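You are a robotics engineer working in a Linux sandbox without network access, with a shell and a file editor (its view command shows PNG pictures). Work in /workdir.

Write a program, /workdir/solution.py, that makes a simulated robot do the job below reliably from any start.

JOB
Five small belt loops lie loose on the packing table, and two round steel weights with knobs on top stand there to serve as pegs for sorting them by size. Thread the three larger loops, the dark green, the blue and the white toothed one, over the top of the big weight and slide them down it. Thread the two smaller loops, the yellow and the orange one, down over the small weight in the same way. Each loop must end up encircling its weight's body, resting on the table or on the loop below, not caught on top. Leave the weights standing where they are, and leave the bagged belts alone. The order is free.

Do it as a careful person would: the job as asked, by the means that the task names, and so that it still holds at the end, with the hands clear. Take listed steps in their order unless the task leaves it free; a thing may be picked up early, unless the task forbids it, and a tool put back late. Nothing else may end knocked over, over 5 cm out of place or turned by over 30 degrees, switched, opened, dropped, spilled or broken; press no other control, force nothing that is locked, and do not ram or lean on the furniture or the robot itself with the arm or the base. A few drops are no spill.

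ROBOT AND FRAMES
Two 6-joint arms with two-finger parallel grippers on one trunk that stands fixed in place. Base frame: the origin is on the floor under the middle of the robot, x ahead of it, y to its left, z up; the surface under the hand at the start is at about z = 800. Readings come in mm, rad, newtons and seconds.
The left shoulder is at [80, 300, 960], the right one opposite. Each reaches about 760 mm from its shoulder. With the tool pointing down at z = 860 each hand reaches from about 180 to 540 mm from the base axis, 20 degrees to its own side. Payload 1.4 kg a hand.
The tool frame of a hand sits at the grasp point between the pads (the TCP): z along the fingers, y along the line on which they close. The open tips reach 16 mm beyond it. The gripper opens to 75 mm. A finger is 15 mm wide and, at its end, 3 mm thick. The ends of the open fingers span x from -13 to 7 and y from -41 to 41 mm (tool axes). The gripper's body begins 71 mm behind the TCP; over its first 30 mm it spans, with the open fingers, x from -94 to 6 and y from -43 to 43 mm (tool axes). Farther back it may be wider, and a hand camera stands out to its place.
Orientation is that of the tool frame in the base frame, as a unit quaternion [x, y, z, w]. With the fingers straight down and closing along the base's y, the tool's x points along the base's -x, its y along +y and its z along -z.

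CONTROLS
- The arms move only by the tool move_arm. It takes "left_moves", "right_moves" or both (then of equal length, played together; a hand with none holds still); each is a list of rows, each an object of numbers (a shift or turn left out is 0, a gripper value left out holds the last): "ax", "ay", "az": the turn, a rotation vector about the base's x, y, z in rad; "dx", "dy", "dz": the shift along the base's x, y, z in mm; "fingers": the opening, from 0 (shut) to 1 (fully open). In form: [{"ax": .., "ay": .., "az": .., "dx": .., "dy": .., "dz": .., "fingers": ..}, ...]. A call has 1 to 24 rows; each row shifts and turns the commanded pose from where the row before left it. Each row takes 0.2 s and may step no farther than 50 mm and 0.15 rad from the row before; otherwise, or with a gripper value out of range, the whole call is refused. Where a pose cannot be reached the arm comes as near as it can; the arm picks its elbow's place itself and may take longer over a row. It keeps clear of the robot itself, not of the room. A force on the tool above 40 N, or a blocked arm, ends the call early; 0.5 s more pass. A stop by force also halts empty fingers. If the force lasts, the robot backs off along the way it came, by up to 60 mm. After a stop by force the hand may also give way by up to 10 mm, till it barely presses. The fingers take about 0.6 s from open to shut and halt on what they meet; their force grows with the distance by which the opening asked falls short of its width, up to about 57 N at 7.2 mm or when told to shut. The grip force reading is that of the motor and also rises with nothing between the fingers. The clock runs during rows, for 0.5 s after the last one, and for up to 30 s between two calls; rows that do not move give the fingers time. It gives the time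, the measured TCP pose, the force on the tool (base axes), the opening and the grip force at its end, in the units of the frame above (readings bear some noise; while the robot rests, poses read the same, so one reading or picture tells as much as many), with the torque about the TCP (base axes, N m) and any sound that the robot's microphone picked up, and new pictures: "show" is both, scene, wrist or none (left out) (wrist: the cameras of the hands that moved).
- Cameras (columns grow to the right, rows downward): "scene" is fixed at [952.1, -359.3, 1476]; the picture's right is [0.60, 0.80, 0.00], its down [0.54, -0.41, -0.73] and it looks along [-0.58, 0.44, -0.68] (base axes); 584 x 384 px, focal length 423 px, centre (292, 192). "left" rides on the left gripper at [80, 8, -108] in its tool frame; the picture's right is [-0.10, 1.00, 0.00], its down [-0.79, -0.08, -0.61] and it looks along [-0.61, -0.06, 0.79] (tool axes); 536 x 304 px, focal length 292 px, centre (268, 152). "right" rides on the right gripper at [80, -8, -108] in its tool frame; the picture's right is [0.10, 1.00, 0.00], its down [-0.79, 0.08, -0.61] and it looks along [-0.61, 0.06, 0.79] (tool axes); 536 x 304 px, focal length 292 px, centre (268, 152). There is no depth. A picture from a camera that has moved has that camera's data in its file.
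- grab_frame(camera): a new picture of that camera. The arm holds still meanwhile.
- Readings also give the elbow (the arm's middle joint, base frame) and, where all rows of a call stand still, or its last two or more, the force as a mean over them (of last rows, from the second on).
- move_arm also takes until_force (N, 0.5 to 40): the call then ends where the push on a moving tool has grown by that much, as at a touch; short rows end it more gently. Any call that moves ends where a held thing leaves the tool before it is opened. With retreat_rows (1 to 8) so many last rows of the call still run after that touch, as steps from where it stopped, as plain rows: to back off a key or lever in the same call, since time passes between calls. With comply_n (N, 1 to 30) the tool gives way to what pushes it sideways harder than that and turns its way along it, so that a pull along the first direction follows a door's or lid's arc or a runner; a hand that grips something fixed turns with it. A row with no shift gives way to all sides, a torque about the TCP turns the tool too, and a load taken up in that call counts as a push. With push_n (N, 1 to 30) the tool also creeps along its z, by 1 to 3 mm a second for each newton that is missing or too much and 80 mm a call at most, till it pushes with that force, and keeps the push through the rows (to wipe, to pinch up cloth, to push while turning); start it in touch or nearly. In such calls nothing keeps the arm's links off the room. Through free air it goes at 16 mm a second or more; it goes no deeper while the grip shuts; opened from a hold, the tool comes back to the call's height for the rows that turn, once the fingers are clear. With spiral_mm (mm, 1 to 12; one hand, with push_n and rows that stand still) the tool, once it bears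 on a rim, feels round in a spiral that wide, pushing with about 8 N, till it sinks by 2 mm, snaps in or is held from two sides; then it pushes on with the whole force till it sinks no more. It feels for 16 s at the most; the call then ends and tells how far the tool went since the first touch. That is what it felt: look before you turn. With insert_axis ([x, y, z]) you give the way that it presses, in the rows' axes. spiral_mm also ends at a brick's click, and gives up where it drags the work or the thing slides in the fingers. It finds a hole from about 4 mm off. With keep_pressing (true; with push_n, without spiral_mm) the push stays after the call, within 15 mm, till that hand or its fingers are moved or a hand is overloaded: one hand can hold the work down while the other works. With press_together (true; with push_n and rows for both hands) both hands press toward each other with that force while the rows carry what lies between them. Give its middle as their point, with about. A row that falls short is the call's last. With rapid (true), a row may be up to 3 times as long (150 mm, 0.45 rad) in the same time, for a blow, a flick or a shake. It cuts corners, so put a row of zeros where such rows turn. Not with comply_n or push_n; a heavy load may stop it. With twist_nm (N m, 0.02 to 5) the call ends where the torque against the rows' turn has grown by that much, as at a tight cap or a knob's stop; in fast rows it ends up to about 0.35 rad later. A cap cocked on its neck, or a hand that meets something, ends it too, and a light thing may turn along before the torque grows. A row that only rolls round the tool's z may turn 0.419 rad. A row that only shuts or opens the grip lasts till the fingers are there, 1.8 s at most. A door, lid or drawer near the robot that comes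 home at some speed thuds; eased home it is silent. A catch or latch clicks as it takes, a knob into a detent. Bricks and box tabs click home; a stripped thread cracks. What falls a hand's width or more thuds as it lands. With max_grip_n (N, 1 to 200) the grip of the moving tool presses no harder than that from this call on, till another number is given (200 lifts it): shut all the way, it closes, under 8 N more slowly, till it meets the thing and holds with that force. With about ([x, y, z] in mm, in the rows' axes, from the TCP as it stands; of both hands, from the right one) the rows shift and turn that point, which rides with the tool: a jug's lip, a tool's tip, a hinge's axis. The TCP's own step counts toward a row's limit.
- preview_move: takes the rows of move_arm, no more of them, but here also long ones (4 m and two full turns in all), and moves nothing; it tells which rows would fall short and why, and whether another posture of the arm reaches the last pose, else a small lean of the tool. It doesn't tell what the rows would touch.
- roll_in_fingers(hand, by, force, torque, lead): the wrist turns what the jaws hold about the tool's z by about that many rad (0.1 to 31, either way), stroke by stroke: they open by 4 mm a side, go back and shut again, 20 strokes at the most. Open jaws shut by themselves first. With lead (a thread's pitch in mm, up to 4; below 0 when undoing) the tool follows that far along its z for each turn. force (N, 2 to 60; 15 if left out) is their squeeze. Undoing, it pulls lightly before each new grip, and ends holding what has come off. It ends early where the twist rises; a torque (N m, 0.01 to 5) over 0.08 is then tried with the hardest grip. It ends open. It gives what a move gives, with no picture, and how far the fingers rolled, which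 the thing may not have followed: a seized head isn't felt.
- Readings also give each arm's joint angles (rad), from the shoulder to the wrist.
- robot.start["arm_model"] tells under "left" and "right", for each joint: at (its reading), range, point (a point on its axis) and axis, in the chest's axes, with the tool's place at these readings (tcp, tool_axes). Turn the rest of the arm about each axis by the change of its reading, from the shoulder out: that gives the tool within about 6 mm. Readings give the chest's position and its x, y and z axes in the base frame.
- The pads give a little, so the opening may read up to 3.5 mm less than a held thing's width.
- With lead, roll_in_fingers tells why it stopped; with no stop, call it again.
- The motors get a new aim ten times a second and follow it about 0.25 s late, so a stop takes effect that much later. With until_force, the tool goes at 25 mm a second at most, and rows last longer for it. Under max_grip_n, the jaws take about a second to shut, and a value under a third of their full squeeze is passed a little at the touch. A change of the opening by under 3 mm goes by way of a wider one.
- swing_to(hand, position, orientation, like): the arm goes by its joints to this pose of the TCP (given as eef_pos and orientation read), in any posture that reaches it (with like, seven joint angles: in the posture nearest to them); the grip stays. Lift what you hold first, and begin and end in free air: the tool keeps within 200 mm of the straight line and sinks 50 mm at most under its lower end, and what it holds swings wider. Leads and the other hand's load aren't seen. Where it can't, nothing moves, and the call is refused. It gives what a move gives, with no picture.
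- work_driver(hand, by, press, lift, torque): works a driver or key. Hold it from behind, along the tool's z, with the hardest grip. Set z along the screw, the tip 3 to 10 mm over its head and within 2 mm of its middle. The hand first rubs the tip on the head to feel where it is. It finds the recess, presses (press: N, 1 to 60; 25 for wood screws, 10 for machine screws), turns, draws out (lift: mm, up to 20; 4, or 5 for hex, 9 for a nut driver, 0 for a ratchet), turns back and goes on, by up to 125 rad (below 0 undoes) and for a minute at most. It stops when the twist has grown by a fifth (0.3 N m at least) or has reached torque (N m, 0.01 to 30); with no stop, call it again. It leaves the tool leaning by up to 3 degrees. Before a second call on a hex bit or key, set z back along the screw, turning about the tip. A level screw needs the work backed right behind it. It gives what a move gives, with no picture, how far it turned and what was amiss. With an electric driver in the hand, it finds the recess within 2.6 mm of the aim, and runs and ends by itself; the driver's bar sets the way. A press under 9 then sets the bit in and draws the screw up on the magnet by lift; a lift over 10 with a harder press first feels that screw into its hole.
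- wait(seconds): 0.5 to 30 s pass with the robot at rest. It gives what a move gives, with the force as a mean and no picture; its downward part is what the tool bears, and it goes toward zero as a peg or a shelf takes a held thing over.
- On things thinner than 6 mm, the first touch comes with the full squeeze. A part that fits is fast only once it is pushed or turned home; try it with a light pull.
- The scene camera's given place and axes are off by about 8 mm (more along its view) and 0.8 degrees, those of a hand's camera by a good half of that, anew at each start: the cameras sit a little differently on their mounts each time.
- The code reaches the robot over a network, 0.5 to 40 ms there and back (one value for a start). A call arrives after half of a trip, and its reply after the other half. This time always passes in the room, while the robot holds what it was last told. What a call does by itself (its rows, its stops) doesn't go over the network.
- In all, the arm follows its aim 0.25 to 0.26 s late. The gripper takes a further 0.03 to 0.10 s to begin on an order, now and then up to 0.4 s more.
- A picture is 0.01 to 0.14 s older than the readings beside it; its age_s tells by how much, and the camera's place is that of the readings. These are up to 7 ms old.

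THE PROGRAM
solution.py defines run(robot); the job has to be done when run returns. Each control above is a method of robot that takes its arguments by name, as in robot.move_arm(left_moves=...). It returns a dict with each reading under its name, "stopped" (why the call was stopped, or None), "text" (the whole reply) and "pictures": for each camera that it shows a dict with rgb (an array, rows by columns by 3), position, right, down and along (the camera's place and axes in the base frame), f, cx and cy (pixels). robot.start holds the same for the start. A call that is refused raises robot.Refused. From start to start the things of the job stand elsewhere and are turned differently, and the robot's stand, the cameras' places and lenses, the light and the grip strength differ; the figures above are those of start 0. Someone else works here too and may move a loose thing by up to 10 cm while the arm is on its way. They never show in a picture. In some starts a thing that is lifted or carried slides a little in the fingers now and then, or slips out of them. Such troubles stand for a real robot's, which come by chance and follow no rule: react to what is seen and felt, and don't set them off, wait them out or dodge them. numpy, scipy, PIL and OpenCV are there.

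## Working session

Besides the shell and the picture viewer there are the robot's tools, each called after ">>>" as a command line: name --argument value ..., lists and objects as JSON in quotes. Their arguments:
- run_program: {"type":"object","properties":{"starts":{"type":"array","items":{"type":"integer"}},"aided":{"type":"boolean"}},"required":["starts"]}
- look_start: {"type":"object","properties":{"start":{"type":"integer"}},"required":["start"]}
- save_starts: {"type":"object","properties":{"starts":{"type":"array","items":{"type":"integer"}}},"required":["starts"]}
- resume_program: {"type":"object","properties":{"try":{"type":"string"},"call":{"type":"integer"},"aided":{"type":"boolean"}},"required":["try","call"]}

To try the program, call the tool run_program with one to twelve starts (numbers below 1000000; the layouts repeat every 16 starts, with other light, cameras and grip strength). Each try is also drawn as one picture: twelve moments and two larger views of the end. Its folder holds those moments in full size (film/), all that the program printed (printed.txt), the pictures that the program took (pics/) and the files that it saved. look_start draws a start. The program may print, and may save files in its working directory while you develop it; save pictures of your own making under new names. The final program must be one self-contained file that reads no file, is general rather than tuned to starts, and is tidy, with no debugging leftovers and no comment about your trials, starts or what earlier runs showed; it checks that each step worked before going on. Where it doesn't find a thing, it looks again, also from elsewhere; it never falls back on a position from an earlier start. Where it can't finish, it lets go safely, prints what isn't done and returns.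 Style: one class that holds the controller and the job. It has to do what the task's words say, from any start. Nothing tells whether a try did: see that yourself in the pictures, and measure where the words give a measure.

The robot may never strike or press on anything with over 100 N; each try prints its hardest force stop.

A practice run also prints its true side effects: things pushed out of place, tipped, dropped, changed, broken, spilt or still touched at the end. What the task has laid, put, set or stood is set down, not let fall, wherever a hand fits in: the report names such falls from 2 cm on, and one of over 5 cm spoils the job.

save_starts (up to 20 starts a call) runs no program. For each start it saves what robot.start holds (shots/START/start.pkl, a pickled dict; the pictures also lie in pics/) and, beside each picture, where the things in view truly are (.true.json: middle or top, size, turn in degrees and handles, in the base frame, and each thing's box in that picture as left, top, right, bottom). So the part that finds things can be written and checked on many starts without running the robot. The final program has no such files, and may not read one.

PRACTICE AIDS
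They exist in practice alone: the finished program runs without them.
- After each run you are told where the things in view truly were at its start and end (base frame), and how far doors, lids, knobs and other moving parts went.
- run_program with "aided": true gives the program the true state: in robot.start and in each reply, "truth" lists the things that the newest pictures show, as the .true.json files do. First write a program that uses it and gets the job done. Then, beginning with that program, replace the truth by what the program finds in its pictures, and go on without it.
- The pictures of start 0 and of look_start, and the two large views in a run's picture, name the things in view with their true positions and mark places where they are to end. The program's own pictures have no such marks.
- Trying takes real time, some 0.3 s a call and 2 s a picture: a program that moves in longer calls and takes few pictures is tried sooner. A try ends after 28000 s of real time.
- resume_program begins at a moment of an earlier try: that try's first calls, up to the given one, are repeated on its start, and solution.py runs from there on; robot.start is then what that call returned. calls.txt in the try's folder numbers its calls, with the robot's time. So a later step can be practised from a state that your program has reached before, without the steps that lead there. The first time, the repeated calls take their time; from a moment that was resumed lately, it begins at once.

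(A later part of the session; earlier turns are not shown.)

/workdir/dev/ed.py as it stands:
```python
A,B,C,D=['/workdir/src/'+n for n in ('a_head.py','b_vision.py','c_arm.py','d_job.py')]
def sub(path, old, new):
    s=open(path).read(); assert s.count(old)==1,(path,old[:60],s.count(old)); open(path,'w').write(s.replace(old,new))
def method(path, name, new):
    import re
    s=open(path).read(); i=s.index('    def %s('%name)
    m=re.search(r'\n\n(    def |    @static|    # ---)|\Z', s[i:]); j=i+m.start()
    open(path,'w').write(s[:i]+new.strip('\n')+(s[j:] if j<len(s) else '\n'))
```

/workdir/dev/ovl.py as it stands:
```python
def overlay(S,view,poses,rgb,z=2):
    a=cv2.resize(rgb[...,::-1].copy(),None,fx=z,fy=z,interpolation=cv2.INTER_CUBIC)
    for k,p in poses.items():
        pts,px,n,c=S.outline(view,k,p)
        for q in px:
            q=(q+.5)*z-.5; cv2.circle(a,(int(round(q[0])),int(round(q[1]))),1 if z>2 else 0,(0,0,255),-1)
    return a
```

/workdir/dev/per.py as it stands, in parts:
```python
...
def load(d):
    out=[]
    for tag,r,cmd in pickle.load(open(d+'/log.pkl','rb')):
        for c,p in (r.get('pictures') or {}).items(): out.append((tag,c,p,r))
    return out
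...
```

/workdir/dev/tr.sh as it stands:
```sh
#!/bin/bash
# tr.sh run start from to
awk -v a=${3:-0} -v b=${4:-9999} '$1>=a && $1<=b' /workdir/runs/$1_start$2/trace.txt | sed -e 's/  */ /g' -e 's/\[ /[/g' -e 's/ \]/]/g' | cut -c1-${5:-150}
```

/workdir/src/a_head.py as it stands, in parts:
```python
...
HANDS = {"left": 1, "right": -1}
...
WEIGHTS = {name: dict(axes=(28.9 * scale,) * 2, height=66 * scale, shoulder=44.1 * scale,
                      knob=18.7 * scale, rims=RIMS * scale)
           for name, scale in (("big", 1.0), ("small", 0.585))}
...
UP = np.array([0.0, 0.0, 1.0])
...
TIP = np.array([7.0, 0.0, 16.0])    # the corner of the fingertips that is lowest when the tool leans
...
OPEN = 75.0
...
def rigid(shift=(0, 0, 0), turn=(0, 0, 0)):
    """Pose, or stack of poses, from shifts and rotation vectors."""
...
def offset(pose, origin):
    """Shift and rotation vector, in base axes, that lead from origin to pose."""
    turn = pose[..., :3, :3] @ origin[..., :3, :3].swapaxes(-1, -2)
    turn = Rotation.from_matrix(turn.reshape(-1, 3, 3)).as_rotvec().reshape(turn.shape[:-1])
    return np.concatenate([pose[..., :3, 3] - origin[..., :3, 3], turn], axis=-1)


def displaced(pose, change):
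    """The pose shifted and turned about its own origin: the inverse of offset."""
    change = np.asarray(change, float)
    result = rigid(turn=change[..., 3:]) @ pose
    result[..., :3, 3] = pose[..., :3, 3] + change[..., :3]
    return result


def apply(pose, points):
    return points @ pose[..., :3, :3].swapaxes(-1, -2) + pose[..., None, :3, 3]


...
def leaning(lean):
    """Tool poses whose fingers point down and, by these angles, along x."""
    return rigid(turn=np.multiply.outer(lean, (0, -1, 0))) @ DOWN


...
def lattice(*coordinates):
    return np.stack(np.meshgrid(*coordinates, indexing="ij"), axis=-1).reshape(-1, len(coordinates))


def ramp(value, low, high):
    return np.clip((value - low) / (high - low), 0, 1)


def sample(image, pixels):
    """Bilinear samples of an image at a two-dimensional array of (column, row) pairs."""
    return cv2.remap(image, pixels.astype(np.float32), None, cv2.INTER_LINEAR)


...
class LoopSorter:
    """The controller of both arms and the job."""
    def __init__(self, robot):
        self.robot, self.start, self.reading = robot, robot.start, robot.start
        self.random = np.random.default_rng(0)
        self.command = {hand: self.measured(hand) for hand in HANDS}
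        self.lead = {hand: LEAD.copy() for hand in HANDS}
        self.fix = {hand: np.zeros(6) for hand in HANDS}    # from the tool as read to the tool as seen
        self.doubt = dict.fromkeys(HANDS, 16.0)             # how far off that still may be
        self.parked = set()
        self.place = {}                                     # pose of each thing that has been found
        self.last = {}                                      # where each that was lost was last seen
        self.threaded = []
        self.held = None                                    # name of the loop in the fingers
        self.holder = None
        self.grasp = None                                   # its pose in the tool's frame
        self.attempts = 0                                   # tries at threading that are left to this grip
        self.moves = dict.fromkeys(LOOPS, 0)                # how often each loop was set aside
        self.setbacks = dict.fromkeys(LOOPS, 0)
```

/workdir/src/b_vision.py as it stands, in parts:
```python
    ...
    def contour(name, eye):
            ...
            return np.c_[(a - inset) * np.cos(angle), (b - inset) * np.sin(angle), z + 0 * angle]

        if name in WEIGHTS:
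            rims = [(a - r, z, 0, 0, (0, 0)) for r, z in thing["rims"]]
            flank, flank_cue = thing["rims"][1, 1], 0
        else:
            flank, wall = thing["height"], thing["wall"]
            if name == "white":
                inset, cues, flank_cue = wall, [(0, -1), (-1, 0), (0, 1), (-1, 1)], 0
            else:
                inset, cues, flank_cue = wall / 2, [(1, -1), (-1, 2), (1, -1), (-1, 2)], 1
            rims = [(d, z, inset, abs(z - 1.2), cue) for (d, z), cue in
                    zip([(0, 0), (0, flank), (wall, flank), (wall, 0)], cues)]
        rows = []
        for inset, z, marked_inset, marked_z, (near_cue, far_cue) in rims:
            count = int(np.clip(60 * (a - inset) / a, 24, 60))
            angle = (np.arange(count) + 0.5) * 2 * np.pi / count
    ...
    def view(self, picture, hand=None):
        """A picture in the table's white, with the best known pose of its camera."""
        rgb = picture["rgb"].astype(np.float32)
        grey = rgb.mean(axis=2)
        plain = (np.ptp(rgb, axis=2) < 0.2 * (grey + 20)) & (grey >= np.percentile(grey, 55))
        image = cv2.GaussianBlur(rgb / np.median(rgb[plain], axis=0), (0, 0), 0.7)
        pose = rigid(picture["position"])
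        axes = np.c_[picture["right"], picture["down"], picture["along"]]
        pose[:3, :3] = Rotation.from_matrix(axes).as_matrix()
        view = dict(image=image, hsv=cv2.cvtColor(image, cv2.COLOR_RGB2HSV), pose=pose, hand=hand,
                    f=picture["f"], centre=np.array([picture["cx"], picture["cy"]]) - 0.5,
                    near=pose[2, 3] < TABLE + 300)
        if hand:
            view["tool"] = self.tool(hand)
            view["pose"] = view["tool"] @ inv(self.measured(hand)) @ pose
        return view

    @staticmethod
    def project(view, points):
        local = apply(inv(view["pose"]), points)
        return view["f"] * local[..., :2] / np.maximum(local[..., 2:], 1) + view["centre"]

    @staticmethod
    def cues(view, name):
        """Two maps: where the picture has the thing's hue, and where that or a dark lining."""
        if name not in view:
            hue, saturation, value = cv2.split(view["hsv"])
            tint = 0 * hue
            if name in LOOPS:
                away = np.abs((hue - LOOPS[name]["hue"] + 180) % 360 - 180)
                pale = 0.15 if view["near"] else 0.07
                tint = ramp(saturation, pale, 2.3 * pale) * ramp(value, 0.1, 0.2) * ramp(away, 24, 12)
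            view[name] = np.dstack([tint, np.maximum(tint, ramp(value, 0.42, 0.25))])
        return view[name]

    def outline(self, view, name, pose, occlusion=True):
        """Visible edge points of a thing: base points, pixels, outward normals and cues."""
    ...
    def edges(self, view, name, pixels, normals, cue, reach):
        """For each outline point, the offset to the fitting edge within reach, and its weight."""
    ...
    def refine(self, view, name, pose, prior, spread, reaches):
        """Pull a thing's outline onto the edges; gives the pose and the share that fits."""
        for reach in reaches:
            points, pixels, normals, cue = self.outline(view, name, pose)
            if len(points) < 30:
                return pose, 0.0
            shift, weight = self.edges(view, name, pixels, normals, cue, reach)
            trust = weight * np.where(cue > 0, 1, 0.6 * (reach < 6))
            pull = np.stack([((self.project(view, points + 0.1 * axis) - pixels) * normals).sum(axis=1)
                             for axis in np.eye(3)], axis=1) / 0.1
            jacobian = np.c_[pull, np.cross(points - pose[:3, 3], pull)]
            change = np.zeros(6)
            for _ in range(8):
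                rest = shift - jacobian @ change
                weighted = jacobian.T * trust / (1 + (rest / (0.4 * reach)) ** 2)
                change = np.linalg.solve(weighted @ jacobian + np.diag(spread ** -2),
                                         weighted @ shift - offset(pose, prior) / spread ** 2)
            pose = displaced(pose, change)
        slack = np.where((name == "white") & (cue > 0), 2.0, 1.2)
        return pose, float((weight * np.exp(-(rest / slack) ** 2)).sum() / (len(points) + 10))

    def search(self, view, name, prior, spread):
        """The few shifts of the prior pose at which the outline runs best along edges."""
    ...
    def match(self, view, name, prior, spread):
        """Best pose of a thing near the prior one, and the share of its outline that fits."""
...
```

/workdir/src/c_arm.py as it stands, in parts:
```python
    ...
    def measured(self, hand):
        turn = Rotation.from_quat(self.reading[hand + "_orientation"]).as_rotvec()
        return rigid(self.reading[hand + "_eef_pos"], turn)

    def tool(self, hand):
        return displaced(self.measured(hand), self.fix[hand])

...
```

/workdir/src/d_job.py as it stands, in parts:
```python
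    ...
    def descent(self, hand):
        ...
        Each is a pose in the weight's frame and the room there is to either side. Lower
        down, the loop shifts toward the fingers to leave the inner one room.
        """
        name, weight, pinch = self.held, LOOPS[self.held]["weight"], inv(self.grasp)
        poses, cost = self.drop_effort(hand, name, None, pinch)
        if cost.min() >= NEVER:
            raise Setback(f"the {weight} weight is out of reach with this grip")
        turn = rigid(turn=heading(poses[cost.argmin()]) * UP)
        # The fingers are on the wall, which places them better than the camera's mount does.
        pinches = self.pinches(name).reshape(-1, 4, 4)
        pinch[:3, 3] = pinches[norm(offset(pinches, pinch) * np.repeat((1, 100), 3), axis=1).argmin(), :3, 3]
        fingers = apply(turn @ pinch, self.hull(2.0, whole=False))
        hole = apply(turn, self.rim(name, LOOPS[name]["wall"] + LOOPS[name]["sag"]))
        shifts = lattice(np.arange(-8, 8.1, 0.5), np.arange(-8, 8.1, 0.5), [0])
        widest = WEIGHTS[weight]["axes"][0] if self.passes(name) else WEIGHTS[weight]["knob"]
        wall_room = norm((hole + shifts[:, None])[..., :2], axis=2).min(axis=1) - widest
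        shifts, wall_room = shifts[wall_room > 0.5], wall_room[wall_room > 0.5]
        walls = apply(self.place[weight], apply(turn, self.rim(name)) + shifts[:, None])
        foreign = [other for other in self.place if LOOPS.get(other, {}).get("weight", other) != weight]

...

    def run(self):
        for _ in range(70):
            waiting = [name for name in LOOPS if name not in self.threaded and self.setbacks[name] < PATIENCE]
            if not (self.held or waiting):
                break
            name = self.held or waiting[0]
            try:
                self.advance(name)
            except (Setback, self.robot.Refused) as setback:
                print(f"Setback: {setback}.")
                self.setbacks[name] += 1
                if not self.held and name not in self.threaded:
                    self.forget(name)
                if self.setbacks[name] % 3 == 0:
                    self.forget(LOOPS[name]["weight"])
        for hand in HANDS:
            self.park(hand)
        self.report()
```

View /workdir/view/s.png

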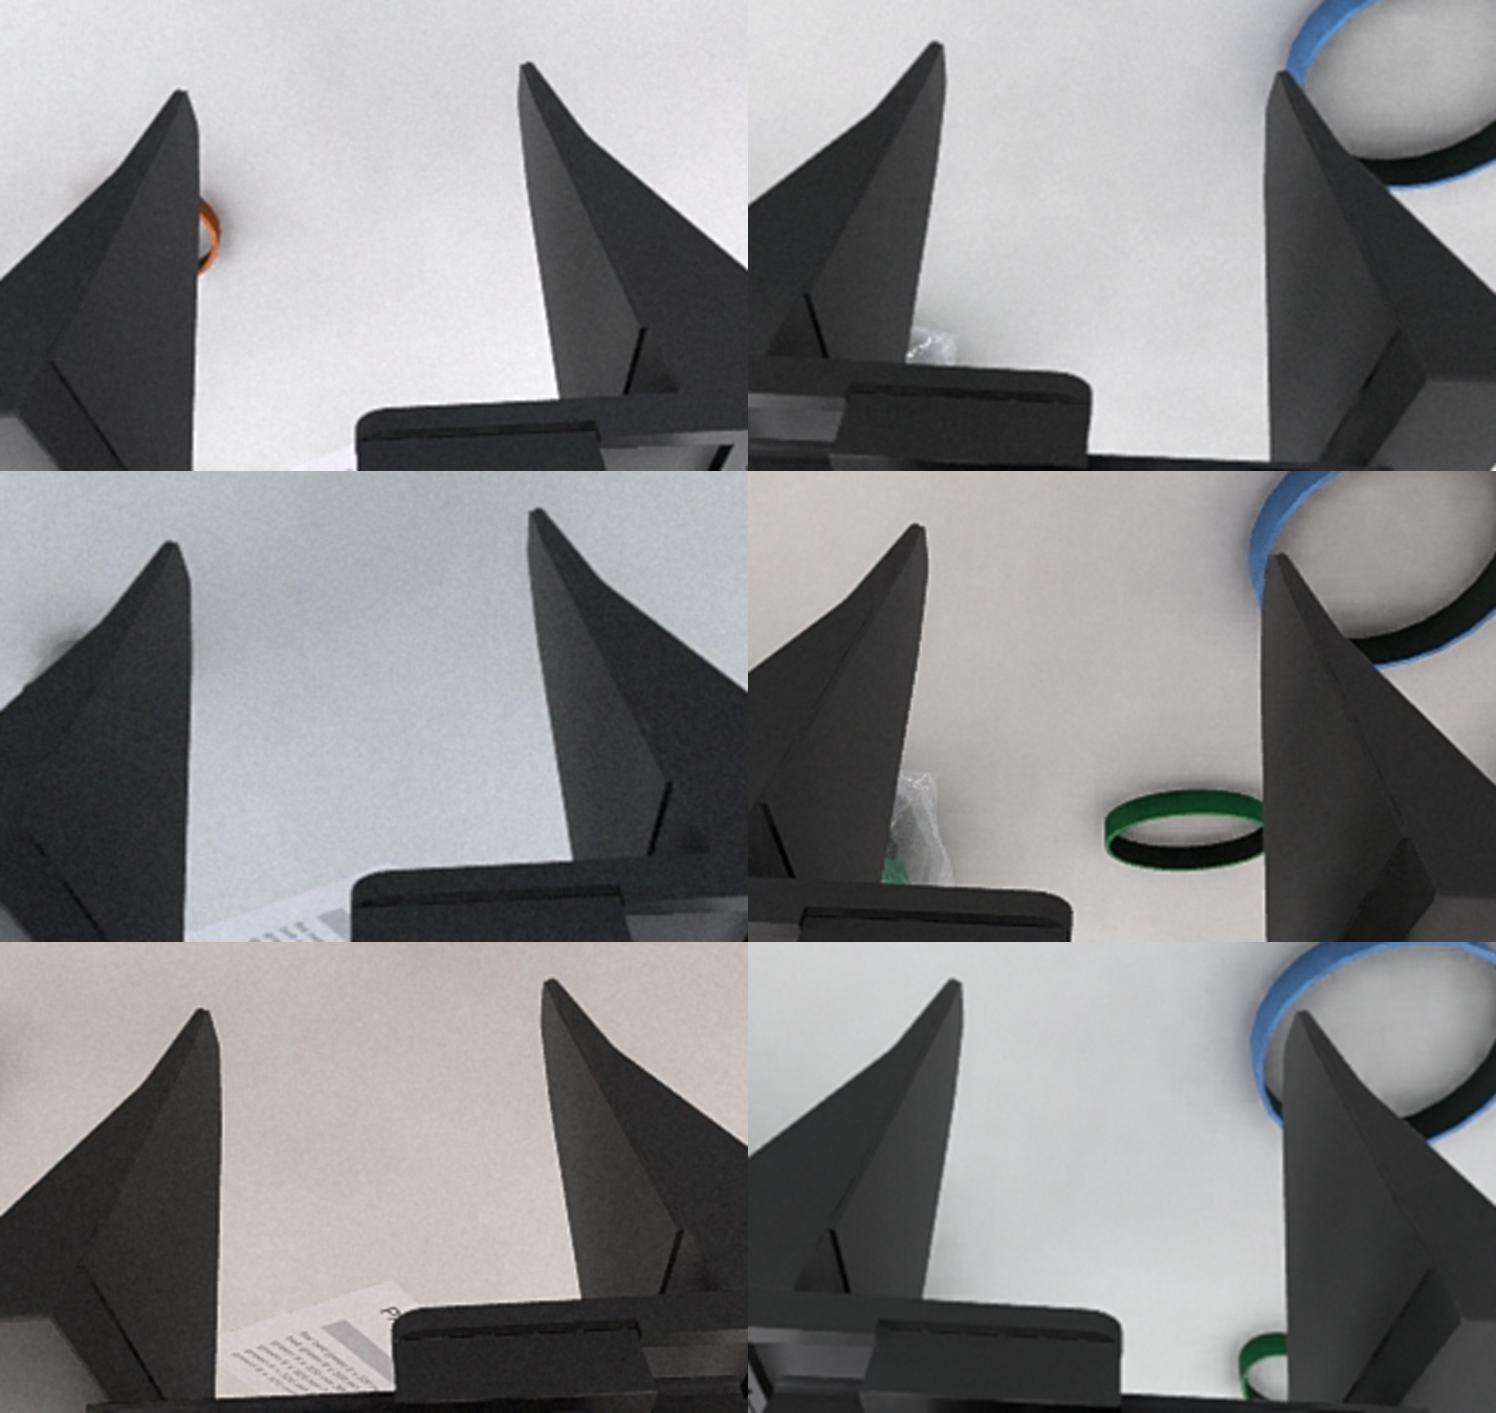

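```bash
cd /workdir && cat > dev/t_tip.py <<'E'
import sys,pickle,glob,re
exec(''.join(open('src/%s.py'%n).read() for n in ('a_head','b_vision')))
np.set_printoptions(precision=1,suppress=True,linewidth=200)
def tipfit(view,tool,opening):
    tips=apply(tool,TIP+np.outer((-1,1),(0,opening/2+1.5,0)))
    value=view['hsv'][...,2]
    dark=ramp(value,0.7,0.3)
    arc=np.radians(np.arange(0,181,30))
    found=[];sc=[]
    for pixel in LoopSorter.project(view,tips):
        window=pixel+lattice(*[np.arange(-25,25.1,.5)]*2)
        around=sample(dark,window[:,None]+np.c_[5*np.cos(arc),-3*np.sin(arc)]).mean(axis=1)
        score=sample(dark,window[:,None]+[(0,1),(0,3),(0,6)]).mean(axis=1)-around
        found.append(window[score.argmax()]); sc.append(score.max())
    local=apply(inv(view['pose']),tips); rays=(np.array(found)-view['centre'])/view['f']
    A=np.concatenate([np.c_[np.eye(2),-r] for r in rays]); b=(rays*local[:,2:]-local[:,:2]).ravel()
    s,res=np.linalg.lstsq(A,b)[:2]
    return tool[:3,:3].T@view['pose'][:3,:3]@s,np.sqrt(res[0]),min(sc)
allm={'left':[],'right':[]}
for d in sorted(glob.glob('runs/02[34]_start*')):
    V=pickle.load(open(d+'/views.pkl','rb'))
    for h in HANDS:
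        R=[]
        for e in V:
            if e['hand']==h and e['opening']>70:
                S=LoopSorter.__new__(LoopSorter); S.tool=S.measured=lambda h:e['measured']
                v=S.view(e['pic'],h); s,res,sc=tipfit(v,e['measured'],e['opening']); R.append([*s,res,sc])
        if not R: continue
        R=np.array(R); ok=(R[:,4]>.5)&(R[:,3]<2.5); med=np.median(R[ok,:3],axis=0) if ok.any() else np.zeros(3)
        G=[]
        for e in V:
            if e['hand']==h and e['held'] in ('blue','yellow'):
                m=[m for m in e['matches'] if m['name']==e['held']]
                if m and norm(offset(m[0]['pose'],m[0]['prior'])[:3])>2.5 and m[0]['share']>.5: G.append(m[0]['tool'][:3,:3].T@offset(m[0]['pose'],m[0]['prior'])[:3])
        allm[h].append(med)
        print(d[5:],h[0],'%d/%d'%(ok.sum(),len(R)),med,'maxdev',np.abs(R[ok,:3]-med).max(axis=0) if ok.any() else '','res %.1f sc %.2f'%tuple(np.median(R[:,3:],axis=0)),'held',*G[:2])
for h in allm: print(h,np.mean(allm[h],axis=0),np.std(allm[h],axis=0))
E
python3 dev/t_tip.py
```

```text
023_start1 l 4/4 [ 0.5 -1.4  0.3] maxdev [0.4 0.3 0.3] res 0.2 sc 1.00 held [ 4.  -5.2  0.4]
023_start1 r 7/7 [ 4.9  0.6 -9.2] maxdev [0.5 0.3 0.8] res 0.3 sc 0.99 held [  8.4  -5.7 -11.5]
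023_start10 l 4/4 [-7.8  2.6  2.2] maxdev [0.6 0.2 0.5] res 0.5 sc 1.00 held [-6.   5.4  1.6]
023_start10 r 5/5 [ 1.   2.3 -2.3] maxdev [ 8.8  6.4 16.8] res 0.1 sc 0.99 held [ 3.   8.2 -6.7]
023_start2 l 4/4 [-3.4 -4.7  3.3] maxdev [0.3 0.4 0.5] res 0.2 sc 1.00 held [ 2.2 -1.1  9.2]
023_start2 r 5/6 [ 3.8  0.6 -4.7] maxdev [0.3 0.4 0.2] res 0.3 sc 0.99 held [ 0.9  6.7 -2.3]
023_start3 l 6/6 [ 4.6 -3.3 -6.6] maxdev [0.5 0.4 0.5] res 0.2 sc 1.00 held [-3.2 -0.6 -2.5]
023_start3 r 7/7 [ 1.2 -4.  -8.3] maxdev [0.4 0.4 0.3] res 0.0 sc 1.00 held [-8.4 -7.2 -5.1] [-4.5  0.7 -5.3]
023_start4 l 9/10 [ 1.3  0.3 -5.7] maxdev [1.1 0.8 1. ] res 0.4 sc 1.00 held [-1.9  6.  -0.5] [-3.4  2.  -3.3]
023_start4 r 2/2 [-9.   2.5  1. ] maxdev [0.  0.1 0. ] res 0.2 sc 1.00 held
023_start9 l 4/4 [-1.8  2.  -2.2] maxdev [0.7 0.4 1.5] res 0.3 sc 1.00 held [-7.1  5.8  2.8]
023_start9 r 6/6 [ 1.3  2.2 -7.1] maxdev [ 9.5  6.4 15.1] res 0.2 sc 0.99 held [  6.7  -1.6 -10.8]
024_start16 l 6/6 [ 0.6 -3.2 -2.9] maxdev [0.7 0.4 1. ] res 0.2 sc 1.00 held [-5.6 -3.6 -1.3]
024_start16 r 4/4 [ 1.   2.5 -8.4] maxdev [0.7 0.5 0.7] res 0.6 sc 1.00 held [ 3.2  3.1 -5.3]
024_start19 l 4/4 [ 1.5 -2.  -1.7] maxdev [0.4 0.3 0.5] res 0.1 sc 1.00 held [-2.1 -2.1  0.5]
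024_start19 r 7/7 [-1.8  1.3 -0.7] maxdev [0.5 0.4 0.7] res 0.5 sc 1.00 held [-9.2  1.1  4.8]
024_start20 l 8/8 [0.5 2.6 5.6] maxdev [0.6 0.6 0.5] res 0.4 sc 1.00 held [9.8 2.8 6. ] [-6.   2.8  9.6]
024_start20 r 2/2 [-1.7 -1.8 -7.7] maxdev [0.3 0.  0.3] res 0.1 sc 0.99 held
024_start22 l 4/4 [ 7.5 -0.9 -5. ] maxdev [0.7 0.3 0.4] res 0.4 sc 1.00 held [ 3.  -0.8  1.6]
024_start22 r 7/7 [-4.   4.  -7.4] maxdev [0.3 0.6 0.6] res 0.1 sc 1.00 held [-5.6  4.6 -3.7]
024_start23 l 14/14 [-4.5  0.6  9.1] maxdev [0.5 0.2 0.7] res 0.2 sc 1.00 held
024_start23 r 6/6 [-0.5 -2.  -2.2] maxdev [0.5 0.1 0.6] res 0.2 sc 1.00 held
024_start24 l 4/4 [-3.6  1.6 -0.6] maxdev [0.3 0.4 0.2] res 0.6 sc 1.00 held [-7.   1.3  2.3]
024_start24 r 6/6 [ 1.3 -0.3 -2.7] maxdev [0.8 0.4 1.2] res 0.2 sc 0.97 held [ 3.5  0.3 -0.9]
024_start26 l 8/8 [ 2.2 -0.5 -4.1] maxdev [0.6 0.4 0.4] res 0.4 sc 1.00 held [-4.2 -1.1 -0.5]
024_start26 r 6/6 [-0.7  0.4 -4.8] maxdev [0.7 0.3 0.7] res 0.3 sc 1.00 held [ 2.   0.7 -9.5]
024_start27 l 8/8 [-1.5  4.  -1. ] maxdev [0.6 0.8 0.7] res 0.2 sc 1.00 held [-6.   2.8  1.5]
024_start27 r 2/2 [-3.3 -1.1  3.9] maxdev [0.1 0.  0.1] res 0.7 sc 1.00 held
024_start28 l 4/4 [-2.8  1.7 -3.4] maxdev [10.8  4.3 15.8] res 0.6 sc 0.95 held [-6.7  1.6  0.8]
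024_start28 r 6/7 [ 1.8 -0.6 -8.3] maxdev [0.5 0.4 1. ] res 0.2 sc 1.00 held [-3.9  2.1 -6.3]
024_start29 l 4/4 [-3.4 -2.7 -0.6] maxdev [0.6 0.3 0.3] res 0.4 sc 1.00 held [-3.7 -3.6  2.8]
024_start29 r 6/6 [  5.1   1.5 -10.2] maxdev [0.3 0.4 0.4] res 0.2 sc 0.99 held [  1.7   5.3 -10.4]
024_start30 l 9/9 [ 3.5  2.7 -4.5] maxdev [1.  0.7 1.4] res 0.3 sc 1.00 held [ 3.3 -1.4 -4.7] [ 2.9  4.  -4.1]
024_start30 r 2/2 [  6.9  -1.8 -11.8] maxdev [0.2 0.  0.4] res 0.4 sc 1.00 held
024_start31 l 9/9 [ 1.   7.4 -1.3] maxdev [0.7 0.4 0.6] res 0.2 sc 1.00 held [ 2.3  4.  -3. ] [-6.5  7.9  4.2]
024_start31 r 2/2 [-0.5 -0.4  2.3] maxdev [0.1 0.1 0.2] res 0.1 sc 1.00 held
left [-0.3  0.4 -1.1] [3.6 3.  3.9]
right [ 0.4  0.3 -4.9] [3.6 2.  4.4]
```

```bash
cd /workdir && cat >> dev/t_tip.py <<'E'
E
sed -i 's/^        allm\[h\].append(med)/        allm[h].append(med); MED[d,h[0]]=med/; s/^allm=/MED={}; allm=/; s/^        print(d\[5:\]/        0 and print(d[5:]/' dev/t_tip.py
cat >> dev/t_tip.py <<'E'
X=[]
for d in sorted(glob.glob('runs/02[34]_start*')):
    L=open(d+'/trace.txt').read().split('\n'); prevT=False
    for i,l in enumerate(L):
        m=re.search(r'move (.) \[(.*?)\] lean (\d+) hd \S+ miss \[(.*?)\] rot \S+ F \[(.*?)\] op (\S+) T',l)
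        if m and 25<float(m[6])<35 and ' T' not in L[i-1][-3:]:
            lean=np.radians(int(m[3])); miss=float(m[4].split()[2]); F=float(m[5].split(',')[2]); s=MED[d,m[1]]
            pred=-(leaning(lean)[:3,:3]@s)[2]
            X.append((pred,-miss-10,F,np.degrees(lean),m[1]=='l',s[0],s[2]))
X=np.array(X); X=X[np.abs(X[:,1]-X[:,0])<9]
for nm,k in (('all',X[:,2]>-99),('F>5',X[:,2]>5),('lean<15',(X[:,3]<15)&(X[:,2]>5)),('lean>25',(X[:,3]>25)&(X[:,2]>5)),('left',(X[:,4]==1)&(X[:,2]>5)),('right',(X[:,4]==0)&(X[:,2]>5))):
    print(nm,k.sum(),'felt-pred mean %.1f sd %.1f'%((X[k,1]-X[k,0]).mean(),(X[k,1]-X[k,0]).std()),'raw sd %.1f'%X[k,1].std(),np.polyfit(X[k,0],X[k,1],1))
E
python3 dev/t_tip.py
```

```text
left [-0.3  0.4 -1.1] [3.6 3.  3.9]
right [ 0.4  0.3 -4.9] [3.6 2.  4.4]
all 115 felt-pred mean 2.1 sd 1.2 raw sd 5.1 [1.  2.1]
F>5 102 felt-pred mean 2.0 sd 1.2 raw sd 5.3 [1.  2.1]
lean<15 30 felt-pred mean 2.5 sd 0.4 raw sd 5.7 [1.  2.4]
lean>25 35 felt-pred mean 1.5 sd 1.8 raw sd 3.0 [0.9 1.2]
left 65 felt-pred mean 2.3 sd 0.6 raw sd 5.2 [1.  2.3]
right 37 felt-pred mean 1.6 sd 1.7 raw sd 2.8 [0.9 1.1]
```

```bash
cd /workdir && sed -i 's/^        G=\[\]/        [print(d,h,r) for r in R*[1,1,1,1,10] if np.abs(r[:3]-med).max()>1.3 or r[4]<9]; G=[]/' dev/t_tip.py && python3 dev/t_tip.py | head -40
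```

```text
runs/023_start10 right [  9.8  -4.2 -19.1   1.7   6.5]
runs/023_start2 right [ 3.8  0.6 -4.7  0.4  7.9]
runs/023_start2 right [ 12.8   3.4 -14.    4.3  10. ]
runs/023_start4 left [ 8.9  0.7 -5.5  9.8  6.6]
runs/023_start4 left [ 0.2  1.1 -4.6  0.1  8. ]
runs/023_start9 left [-2.1  2.4 -0.6  0.3  8.5]
runs/023_start9 right [ 10.8  -4.3 -22.1   1.1   5.8]
runs/024_start26 right [ 0.   0.1 -4.9  0.2  5.8]
runs/024_start26 right [-0.8  0.6 -4.1  0.   9. ]
runs/024_start28 left [  8.   -2.6 -19.2   1.8   8. ]
runs/024_start28 right [  7.8   2.3 -22.7   3.5   8. ]
runs/024_start29 right [  5.4   1.9 -10.5   0.    8.1]
runs/024_start30 left [ 2.5  3.1 -3.1  0.   7.8]
runs/024_start31 left [ 1.7  7.1 -2.   0.3  8.4]
left [-0.3  0.4 -1.1] [3.6 3.  3.9]
right [ 0.4  0.3 -4.9] [3.6 2.  4.4]
all 115 felt-pred mean 2.1 sd 1.2 raw sd 5.1 [1.  2.1]
F>5 102 felt-pred mean 2.0 sd 1.2 raw sd 5.3 [1.  2.1]
lean<15 30 felt-pred mean 2.5 sd 0.4 raw sd 5.7 [1.  2.4]
lean>25 35 felt-pred mean 1.5 sd 1.8 raw sd 3.0 [0.9 1.2]
left 65 felt-pred mean 2.3 sd 0.6 raw sd 5.2 [1.  2.3]
right 37 felt-pred mean 1.6 sd 1.7 raw sd 2.8 [0.9 1.1]
```

```bash
cd /workdir && cp -r src dev/src_024 && cat > /tmp/e.py <<'E'
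exec(open('/workdir/dev/ed.py').read())
sub(B,'''        if hand:
            view["tool"] = self.tool(hand)
            view["pose"] = view["tool"] @ inv(self.measured(hand)) @ pose
        return view
''','''        if hand:
            view["pose"] = inv(self.measured(hand)) @ pose
            self.align(view)
            view["tool"] = self.tool(hand)
            view["pose"] = view["tool"] @ view["pose"]
        return view

    def align(self, view):
        """Correct a hand camera's place, in the tool's frame, by the tips of the open fingers."""
        opening, seats = self.opening(view["hand"]), self.seats[view["hand"]]
        if opening > OPEN - 5:
            tips = TIP - 2.4 * UP + np.outer((-1, 1), (0, opening / 2 + 1.5, 0))
            pixels = self.project(view, tips)[:, None] + lattice(*[np.arange(-25, 25.1, 0.5)] * 2)
            dark, arc = ramp(view["hsv"][..., 2], 0.7, 0.3), np.radians(np.arange(0, 181, 30))
            within, around = (np.mean([sample(dark, pixels + step) for step in steps], axis=0) for steps in
                              ([(0, 1), (0, 3), (0, 6)], np.c_[5 * np.cos(arc), -3 * np.sin(arc)]))
            rays = (pixels[(0, 1), (within - around).argmax(axis=1)] - view["centre"]) / view["f"]
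            planes = np.vstack([np.c_[np.eye(2), -ray] for ray in rays]) @ view["pose"][:3, :3].T
            seat, misfit = np.linalg.lstsq(planes, (planes * tips.repeat(2, axis=0)).sum(axis=1), None)[:2]
            if (within - around).max(axis=1).min() > 0.85 and misfit.sum() < 1:
                seats.append(seat)
        if seats:
            view["pose"][:3, 3] = np.median(seats, axis=0)
''')
sub(A,'''        self.parked = set()
''','''        self.seats = {hand: [] for hand in HANDS}           # measured places of the camera on the tool
        self.parked = set()
''')
sub(D,'''        # The fingers are on the wall, which places them better than the camera's mount does.
        pinches = self.pinches(name).reshape(-1, 4, 4)
        pinch[:3, 3] = pinches[norm(offset(pinches, pinch) * np.repeat((1, 100), 3), axis=1).argmin(), :3, 3]
''','')
sub(D,'''    def run(self):
''','''    def run(self):
        for hand, picture in self.start["pictures"].items():
            if hand in HANDS:
                self.view(picture, hand)
''')
E
python3 /tmp/e.py
cat > dev/off.py <<'E'
import sys,pickle,glob,re,time,os
exec(''.join(open(os.environ.get('SRC','src')+'/%s.py'%n).read() for n in ('a_head','b_vision','c_arm','d_job')))
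np.set_printoptions(precision=1,suppress=True,linewidth=200)
def load(e):
    S=LoopSorter.__new__(LoopSorter); S.opening=lambda h:e['opening']; S.tool=S.measured=lambda h:e['measured']
    S.seats={h:[] for h in HANDS}; S.random=np.random.default_rng(0); S.held=e['held']; S.threaded=list(e['threaded']); S.last={}; S.place=dict(e['place'])
    return S,S.view(e['pic'],e['hand'])
def at(S,v,m):
    v['pose']=m['cam']; v['tool']=m['tool']; S.place=dict(m['place'])
E
cat > dev/t_held.py <<'E'
exec(open('dev/off.py').read())
names=sys.argv[1].split(','); sig=float(sys.argv[2]); rng=np.random.default_rng(1); out={}
t=time.time();n=0
for d in sorted(glob.glob('runs/024_start*')):
    for e in pickle.load(open(d+'/views.pkl','rb')):
        if e['held'] in names and e['hand']:
            m=[m for m in e['matches'] if m['name']==e['held']]
            if not m: continue
            m=m[0]; S,v=load(e); at(S,v,m); R=[]
            for k in range(5):
                p=displaced(m['pose'],rng.standard_normal(6)*[sig,sig,sig,.008*sig,.008*sig,0]*(k>0)); n+=1
                R.append(S.match(v,m['name'],p,m['spread']))
            best=max(R,key=lambda r:r[1])
            for r in R[1:]: out.setdefault(m['name'],[]).append((norm(offset(r[0],best[0])[:3]),r[1],best[1]))
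            if best[1]>m['share']+.08: print(d[5:],e['n'],'%.2f->%.2f'%(m['share'],best[1]),offset(best[0],m['pose'])[:3])
for k,o in out.items():
    o=np.array(o); bad=o[:,0]>3
    print(k,len(o),'bad %.3f'%bad.mean(),'share good',np.percentile(o[~bad,1],[0,5,50])*100,'bad',np.percentile(o[bad,1],[50,90,100])*100 if bad.any() else '')
print('%.2f s/match'%((time.time()-t)/n))
E
python3 dev/t_held.py white 5 & python3 dev/t_held.py blue,green,orange 5; wait
```

```text
024_start26 20 0.42->0.57 [-4.6  0.4  1. ]
024_start26 21 0.42->0.61 [-3.7  0.4  1.3]
024_start30 12 0.52->0.61 [-1.6  0.2  0.2]
024_start30 13 0.47->0.66 [-4.   0.4  0.4]
white 232 bad 0.224 share good [37.9 45.5 61.5] bad [42.2 51.8 60.1]
0.15 s/match
blue 216 bad 0.000 share good [60.9 64.6 73.7] bad 
orange 216 bad 0.000 share good [72.7 74.  81. ] bad 
green 308 bad 0.000 share good [56.  61.6 81.8] bad 
0.15 s/match
```

```bash
cd /workdir && rm -rf /tmp/va /tmp/vb && cp -r src /tmp/va && cp -r src /tmp/vb && sed -i 's/0.6 \* (reach < 6))/0.6)/' /tmp/va/b_vision.py && python3 - <<'E'
exec(open('/workdir/dev/ed.py').read())
method('/tmp/vb/b_vision.py','search','''
    def search(self, view, name, prior, spread):
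        """The few shifts of the prior pose at which the outline runs best along edges."""
        points, _, normals, cue = self.outline(view, name, prior, occlusion=False)
        pixel = norm(prior[:3, 3] - view["pose"][:3, 3]) / view["f"]
        blur = float(np.clip(1.5 / pixel, 1, 3))
        tint, lined = cv2.split(self.cues(view, name))
        nearby = cv2.dilate(tint, np.ones((int(20 / pixel) + 1,) * 2))
        marked = cv2.GaussianBlur(tint if name == "white" else lined * nearby, (0, 0), blur)
        slopes = np.dstack([cv2.Sobel(field, -1, *order) / 8 for field in (marked, view["image"].mean(axis=2))
                            for order in ((1, 0), (0, 1))])
        foreign = np.maximum(lined, ramp(view["hsv"][..., 1], 0.2, 0.35))
        slopes[..., 2:] *= 1 - cv2.dilate(foreign, np.ones((5, 5)))[..., None]
        shifts = self.random.standard_normal((6000, 3)) * spread[:3]
        coloured, plain = np.split(sample(slopes, self.project(view, points + shifts[:, None])), 2, axis=2)
        score = np.where(cue > 0, np.clip(-5 * blur * (coloured * normals).sum(axis=2), 0, 1),
                         (plain * normals).sum(axis=2) ** 2 / ((plain ** 2).sum(axis=2) + 0.008 ** 2))
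        score = score.mean(axis=1) - 0.005 * ((shifts / spread[:3]) ** 2).sum(axis=1)
        centres, found = self.project(view, prior[:3, 3] + shifts), []
        for _ in range(3):
            best = score.argmax()
            found.append(rigid(shifts[best]) @ prior)
            score[norm(centres - centres[best], axis=1) < 4] = -np.inf
        return found
''')
E
SRC=/tmp/va python3 dev/t_held.py white 5 > /tmp/a.txt & SRC=/tmp/vb python3 dev/t_held.py white 5 > /tmp/b.txt; wait; tail -n 20 /tmp/a.txt /tmp/b.txt
```

```text
==> /tmp/a.txt <==
024_start26 4 0.40->0.62 [-8.1  0.9  1.9]
024_start26 5 0.41->0.63 [-7.5  0.9  1.8]
024_start26 6 0.41->0.65 [-7.7  1.2  2.1]
024_start26 19 0.39->0.61 [-6.3 -0.9  1.5]
024_start26 20 0.42->0.60 [-4.7  0.5  1.1]
024_start26 21 0.42->0.62 [-3.7  0.4  1.3]
024_start27 16 0.35->0.46 [-4.9 -0.1 -1.6]
024_start30 12 0.52->0.70 [-3.9  0.7  1.1]
024_start30 13 0.47->0.66 [-4.   0.4  0.4]
white 232 bad 0.091 share good [35.7 51.9 61.7] bad [41.4 57.4 63.6]
0.14 s/match

==> /tmp/b.txt <==
024_start26 5 0.41->0.49 [-2.  -0.5 -0.8]
024_start26 6 0.41->0.55 [-5.3  0.6  1. ]
024_start26 20 0.42->0.60 [-5.   0.4  1.2]
024_start26 21 0.42->0.62 [-3.7  0.4  1.3]
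024_start27 16 0.35->0.45 [-8.   1.   4.6]
024_start30 12 0.52->0.61 [-1.6  0.2  0.2]
024_start30 13 0.47->0.66 [-4.   0.4  0.4]
white 232 bad 0.216 share good [31.4 45.9 61.6] bad [42.1 51.1 58.8]
0.24 s/match
```

```bash
cd /workdir && rm -rf /tmp/vc /tmp/vd && cp -r /tmp/va /tmp/vc && cp -r /tmp/va /tmp/vd && sed -i 's/trust = weight \* np.where(cue > 0, 1, 0.6)/trust = weight/' /tmp/vd/b_vision.py && python3 - <<'E'
exec(open('/workdir/dev/ed.py').read())
method('/tmp/vc/b_vision.py','match','''
    def match(self, view, name, prior, spread):
        """Best pose of a thing near the prior one, and the share of its outline that fits."""
        spread, ray = np.array(spread, float), prior[:3, 3] - view["pose"][:3, 3]
        reaches = (3, 2, 2, 1.5) if name in WEIGHTS or norm(ray) > 1.2 * view["f"] else (12, 8, 5, 3, 2, 1.5)

        def best(poses):
            fits = [self.refine(view, name, pose, prior, spread, reaches) for pose in poses]
            return max(fits, key=lambda fit: fit[1] - 0.003 * norm(offset(fit[0], prior) / spread) ** 2)

        pose, share = best([prior] + self.search(view, name, prior, spread))
        if name == "white" and view["near"]:
            return best(rigid(np.outer((0, -12, -6, 6, 12), ray / norm(ray))) @ pose)
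        return pose, share
''')
E
SRC=/tmp/vc python3 dev/t_held.py white 5 > /tmp/a.txt & SRC=/tmp/vd python3 dev/t_held.py white 5 > /tmp/b.txt; wait; tail -n 12 /tmp/a.txt /tmp/b.txt
```

```text
==> /tmp/a.txt <==
024_start26 4 0.40->0.62 [-8.1  0.9  1.9]
024_start26 5 0.41->0.63 [-7.4  0.9  1.8]
024_start26 6 0.41->0.65 [-7.7  1.2  2.1]
024_start26 19 0.39->0.61 [-6.3 -0.9  1.5]
024_start26 20 0.42->0.60 [-4.8  0.5  1.1]
024_start26 21 0.42->0.62 [-3.7  0.4  1.3]
024_start27 16 0.35->0.47 [-5.5 -0.1 -1.8]
024_start30 12 0.52->0.71 [-3.7  0.6  1. ]
024_start30 13 0.47->0.66 [-4.   0.4  0.4]
white 232 bad 0.047 share good [35.6 51.4 62. ] bad [46.4 57.9 63.4]
0.30 s/match

==> /tmp/b.txt <==
024_start26 4 0.40->0.63 [-8.1  0.9  1.9]
024_start26 5 0.41->0.63 [-7.5  0.9  1.9]
024_start26 6 0.41->0.64 [-7.7  1.2  2.1]
024_start26 19 0.39->0.61 [-6.4 -0.9  1.6]
024_start26 20 0.42->0.60 [-5.   0.5  1.2]
024_start26 21 0.42->0.62 [-3.8  0.4  1.4]
024_start27 16 0.35->0.47 [-5.6 -0.3 -1.8]
024_start30 12 0.52->0.71 [-3.8  0.6  1.1]
024_start30 13 0.47->0.67 [-4.   0.4  0.3]
white 232 bad 0.112 share good [46.8 52.6 62.1] bad [46.2 61.2 64.2]
0.14 s/match
```

```bash
cd /workdir && sed -i 's/S=LoopSorter.__new__(LoopSorter); /S=LoopSorter.__new__(LoopSorter); S.align=lambda v:0; /' dev/vw.py && python3 dev/vw.py 024:27 14 15 16 17; dev/tr.sh 024 27 0 999 | grep -B1 -A1 "v1[4-7] white"
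```

```text
 49 77.1 move l [460.5 94.5 898.9] lean 2 hd 30 miss [-0.9 -0.5 0.9] rot 0.3 F [5.9, -2.7, 1.5] op 2.2 
 50 77.8 match v14 white 0.62 [0.1 0.1 -0.3] [-0.2 -0.2 -0.] n 78 sp 5.0
 50 77.8 match v14 big 0.76 [-0.7 -1.4 -0.2] [0. 0. -0.] n 109 sp 4.0
--
 52 81.2 move l [460.4 94.3 874.5] lean 2 hd 30 miss [0.2 -1.6 1.] rot 0.2 F [0.1, 0.4, 1.8] op 2.2 
 53 82.0 match v15 white 0.62 [-0.2 -0.1 0.] [0.2 0. -0.] n 79 sp 5.0
 53 82.0 match v15 big 0.72 [-0.1 -0.3 -0.7] [-0.2 -0.1 -0.] n 125 sp 2.6
--
 54 84.5 move l [458.6 98.9 846.8] lean 3 hd 30 miss [0.7 -1.4 1.] rot 0.4 F [0.5, -0.4, 0.4] op 2.2 T
 55 85.2 match v16 white 0.35 [4.7 1. 2.3] [7.4 2.2 -0.] n 58 sp 5.0
 55 85.2 match v16 white 0.46 [-0.6 1.2 3.5] [8. -2.7 -0.] n 63 sp 10.0
 55 85.2 match v16 big 0.75 [0.6 1.1 0.] [-0.1 0. -0.] n 118 sp 2.6
--
 59 93.0 fix [16.7 4. -1.4] [1.1 1. -0.]
 59 93.0 match v17 white 0.54 [0.3 -1.4 -0.5] [0. 0.5 0.] n 110 sp 4.0
 59 93.0 CHOOSE orange None left lean 0 nu 80 excess -50
```

View /workdir/view/s.png

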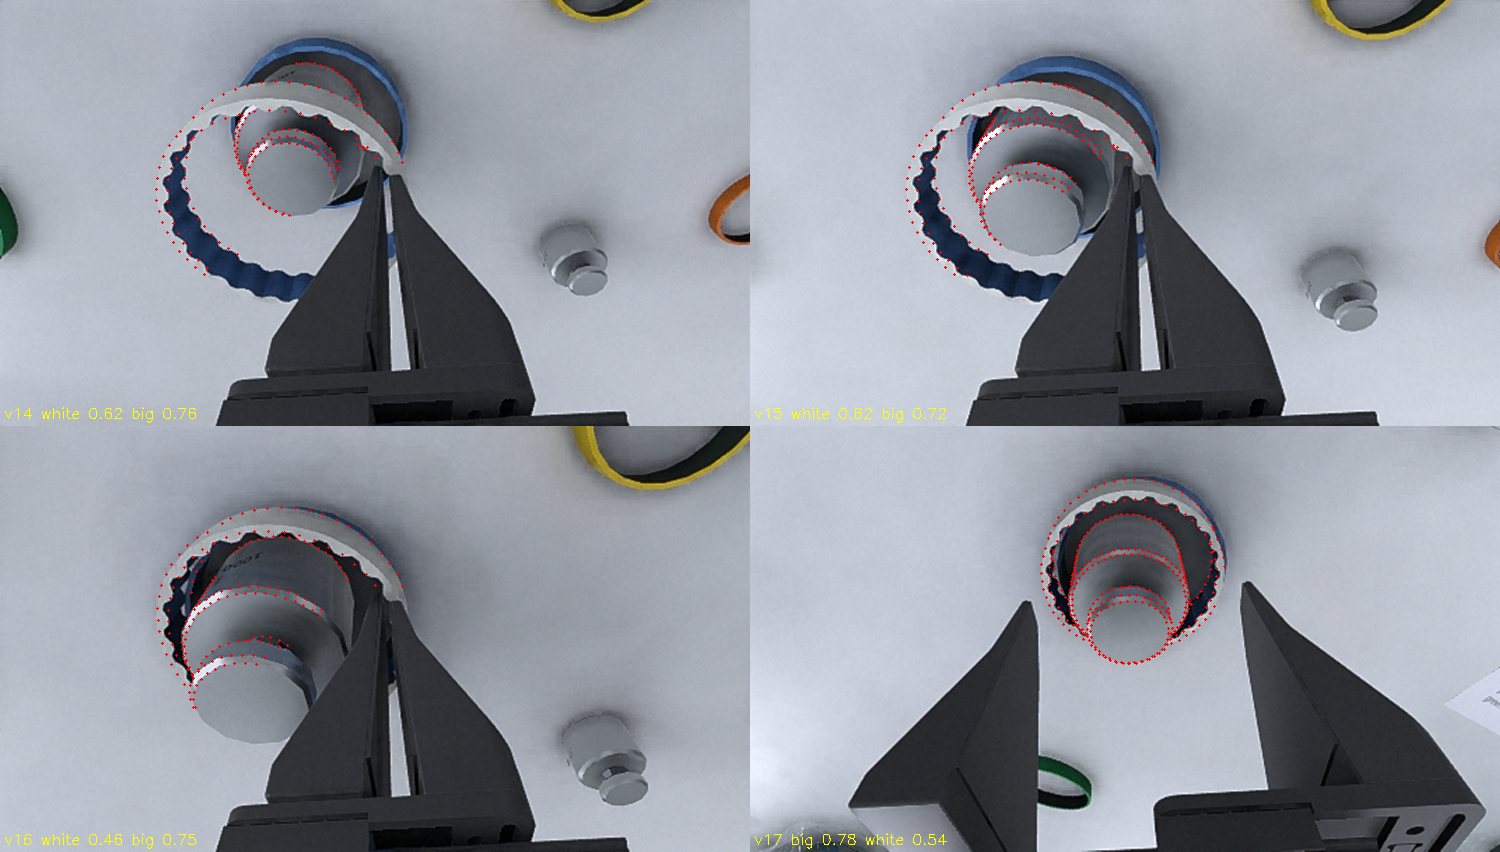

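```bash
cd /workdir && rm -rf /tmp/ve /tmp/vf && cp -r /tmp/vc /tmp/ve && cp -r /tmp/vc /tmp/vf && python3 - <<'E'
exec(open('/workdir/dev/ed.py').read())
sub('/tmp/ve/b_vision.py','inset, cues, flank_cue = wall, [(0, -1), (-1, 0), (0, 1), (-1, 1)], 0','''teeth = 2 if norm(eye) < 300 else 1
                inset, cues, flank_cue = wall, [(0, -1), (-1, 0), (0, teeth), (-1, teeth)], 0''')
sub('/tmp/vf/b_vision.py','ramp(value, 0.1, 0.2) * ramp(away, 24, 12)','ramp(value, *((0.03, 0.08) if name == "white" else (0.1, 0.2))) * ramp(away, 24, 12)')
E
SRC=/tmp/ve python3 dev/t_held.py white 5 > /tmp/a.txt & SRC=/tmp/vf python3 dev/t_held.py white 5 > /tmp/b.txt; wait; tail -n 14 /tmp/a.txt /tmp/b.txt
```

```text
==> /tmp/a.txt <==
024_start26 4 0.40->0.62 [-8.1  0.9  1.9]
024_start26 5 0.41->0.63 [-7.4  0.9  1.8]
024_start26 6 0.41->0.65 [-7.7  1.2  2.1]
024_start26 19 0.39->0.61 [-6.3 -0.9  1.5]
024_start26 20 0.42->0.60 [-4.8  0.5  1.1]
024_start26 21 0.42->0.62 [-3.7  0.4  1.3]
024_start27 16 0.35->0.60 [-5.1 -0.9 -2. ]
024_start30 12 0.52->0.71 [-3.7  0.6  1. ]
024_start30 13 0.47->0.66 [-4.   0.4  0.4]
white 232 bad 0.043 share good [35.6 54.  62.1] bad [50.1 62.5 63.6]
0.42 s/match

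==> /tmp/b.txt <==
024_start26 4 0.40->0.62 [-8.1  0.9  1.9]
024_start26 5 0.41->0.63 [-7.4  0.9  1.8]
024_start26 6 0.41->0.65 [-7.7  1.2  2.1]
024_start26 19 0.39->0.61 [-6.3 -0.9  1.5]
024_start26 20 0.42->0.60 [-4.8  0.5  1.1]
024_start26 21 0.42->0.62 [-3.7  0.4  1.3]
024_start27 16 0.35->0.53 [-5.7 -0.5 -0.6]
024_start30 12 0.52->0.71 [-3.7  0.6  1. ]
024_start30 13 0.47->0.66 [-4.   0.4  0.4]
white 232 bad 0.034 share good [35.6 53.9 62.2] bad [50.1 59.6 63.4]
0.42 s/match
```

```bash
cd /workdir && cp /tmp/vf/b_vision.py src/b_vision.py && python3 - <<'E'
exec(open('/workdir/dev/ed.py').read())
sub(B,'''                pale = 0.15 if view["near"] else 0.07
                tint = ramp(saturation, pale, 2.3 * pale) * ramp(value, *((0.03, 0.08) if name == "white" else (0.1, 0.2))) * ramp(away, 24, 12)''','''                pale, dim = 0.15 if view["near"] else 0.07, 0.04 if name == "white" else 0.1
                tint = ramp(saturation, pale, 2.3 * pale) * ramp(value, dim, 2 * dim) * ramp(away, 24, 12)''')
sub(B,'trust = weight * np.where(cue > 0, 1, 0.6)','trust = weight * np.where(cue > 0, 1, 0.6)')
sub('/workdir/dev/t_held.py',"            if best[1]>m['share']+.08:","            for r in R[1:]:\n                if norm(offset(r[0],best[0])[:3])>3 or r[1]<.46: print('  bad',d[5:],e['n'],'%.2f vs %.2f'%(r[1],best[1]),offset(r[0],best[0])*[1,1,1,57,57,57])\n            if 0:")
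E
python3 dev/t_held.py white 5
```

```text
  bad 024_start22 17 0.63 vs 0.73 [ 6.6 -0.9 -3.2 -0.9 -1.5  0. ]
  bad 024_start22 21 0.37 vs 0.67 [ -1.5   0.6 -13.8   0.1  -4.2  -0.1]
  bad 024_start26 6 0.58 vs 0.65 [18.8  5.5 -0.9 -0.1  8.   0.2]
  bad 024_start26 20 0.51 vs 0.60 [ 8.2 -1.5 -4.1 -1.  -2.  -0.1]
  bad 024_start26 21 0.51 vs 0.62 [14.   7.   1.6  0.6  8.9  0.2]
  bad 024_start27 12 0.36 vs 0.53 [-0.5  0.  -1.7 -4.8 -1.2  0.2]
  bad 024_start27 12 0.36 vs 0.53 [ 0.4 -2.  -3.7 -6.5 -2.3 -0.1]
  bad 024_start27 12 0.36 vs 0.53 [-0.2 -0.2 -1.9 -5.3 -1.2 -0.1]
  bad 024_start27 16 0.49 vs 0.55 [-0.3  0.8  2.9  6.3 -2.5  0.2]
  bad 024_start27 16 0.37 vs 0.55 [ 6.  -0.   1.5 10.2  2.6  0.1]
  bad 024_start29 14 0.49 vs 0.68 [10.9  0.4  5.  -8.7  4.4 -0.4]
  bad 024_start29 16 0.50 vs 0.70 [ -3.3  -9.2 -11.1  -1.   -3.6  -0. ]
white 232 bad 0.043 share good [35.6 54.2 62.2] bad [49.7 58.5 63.4]
0.42 s/match
```

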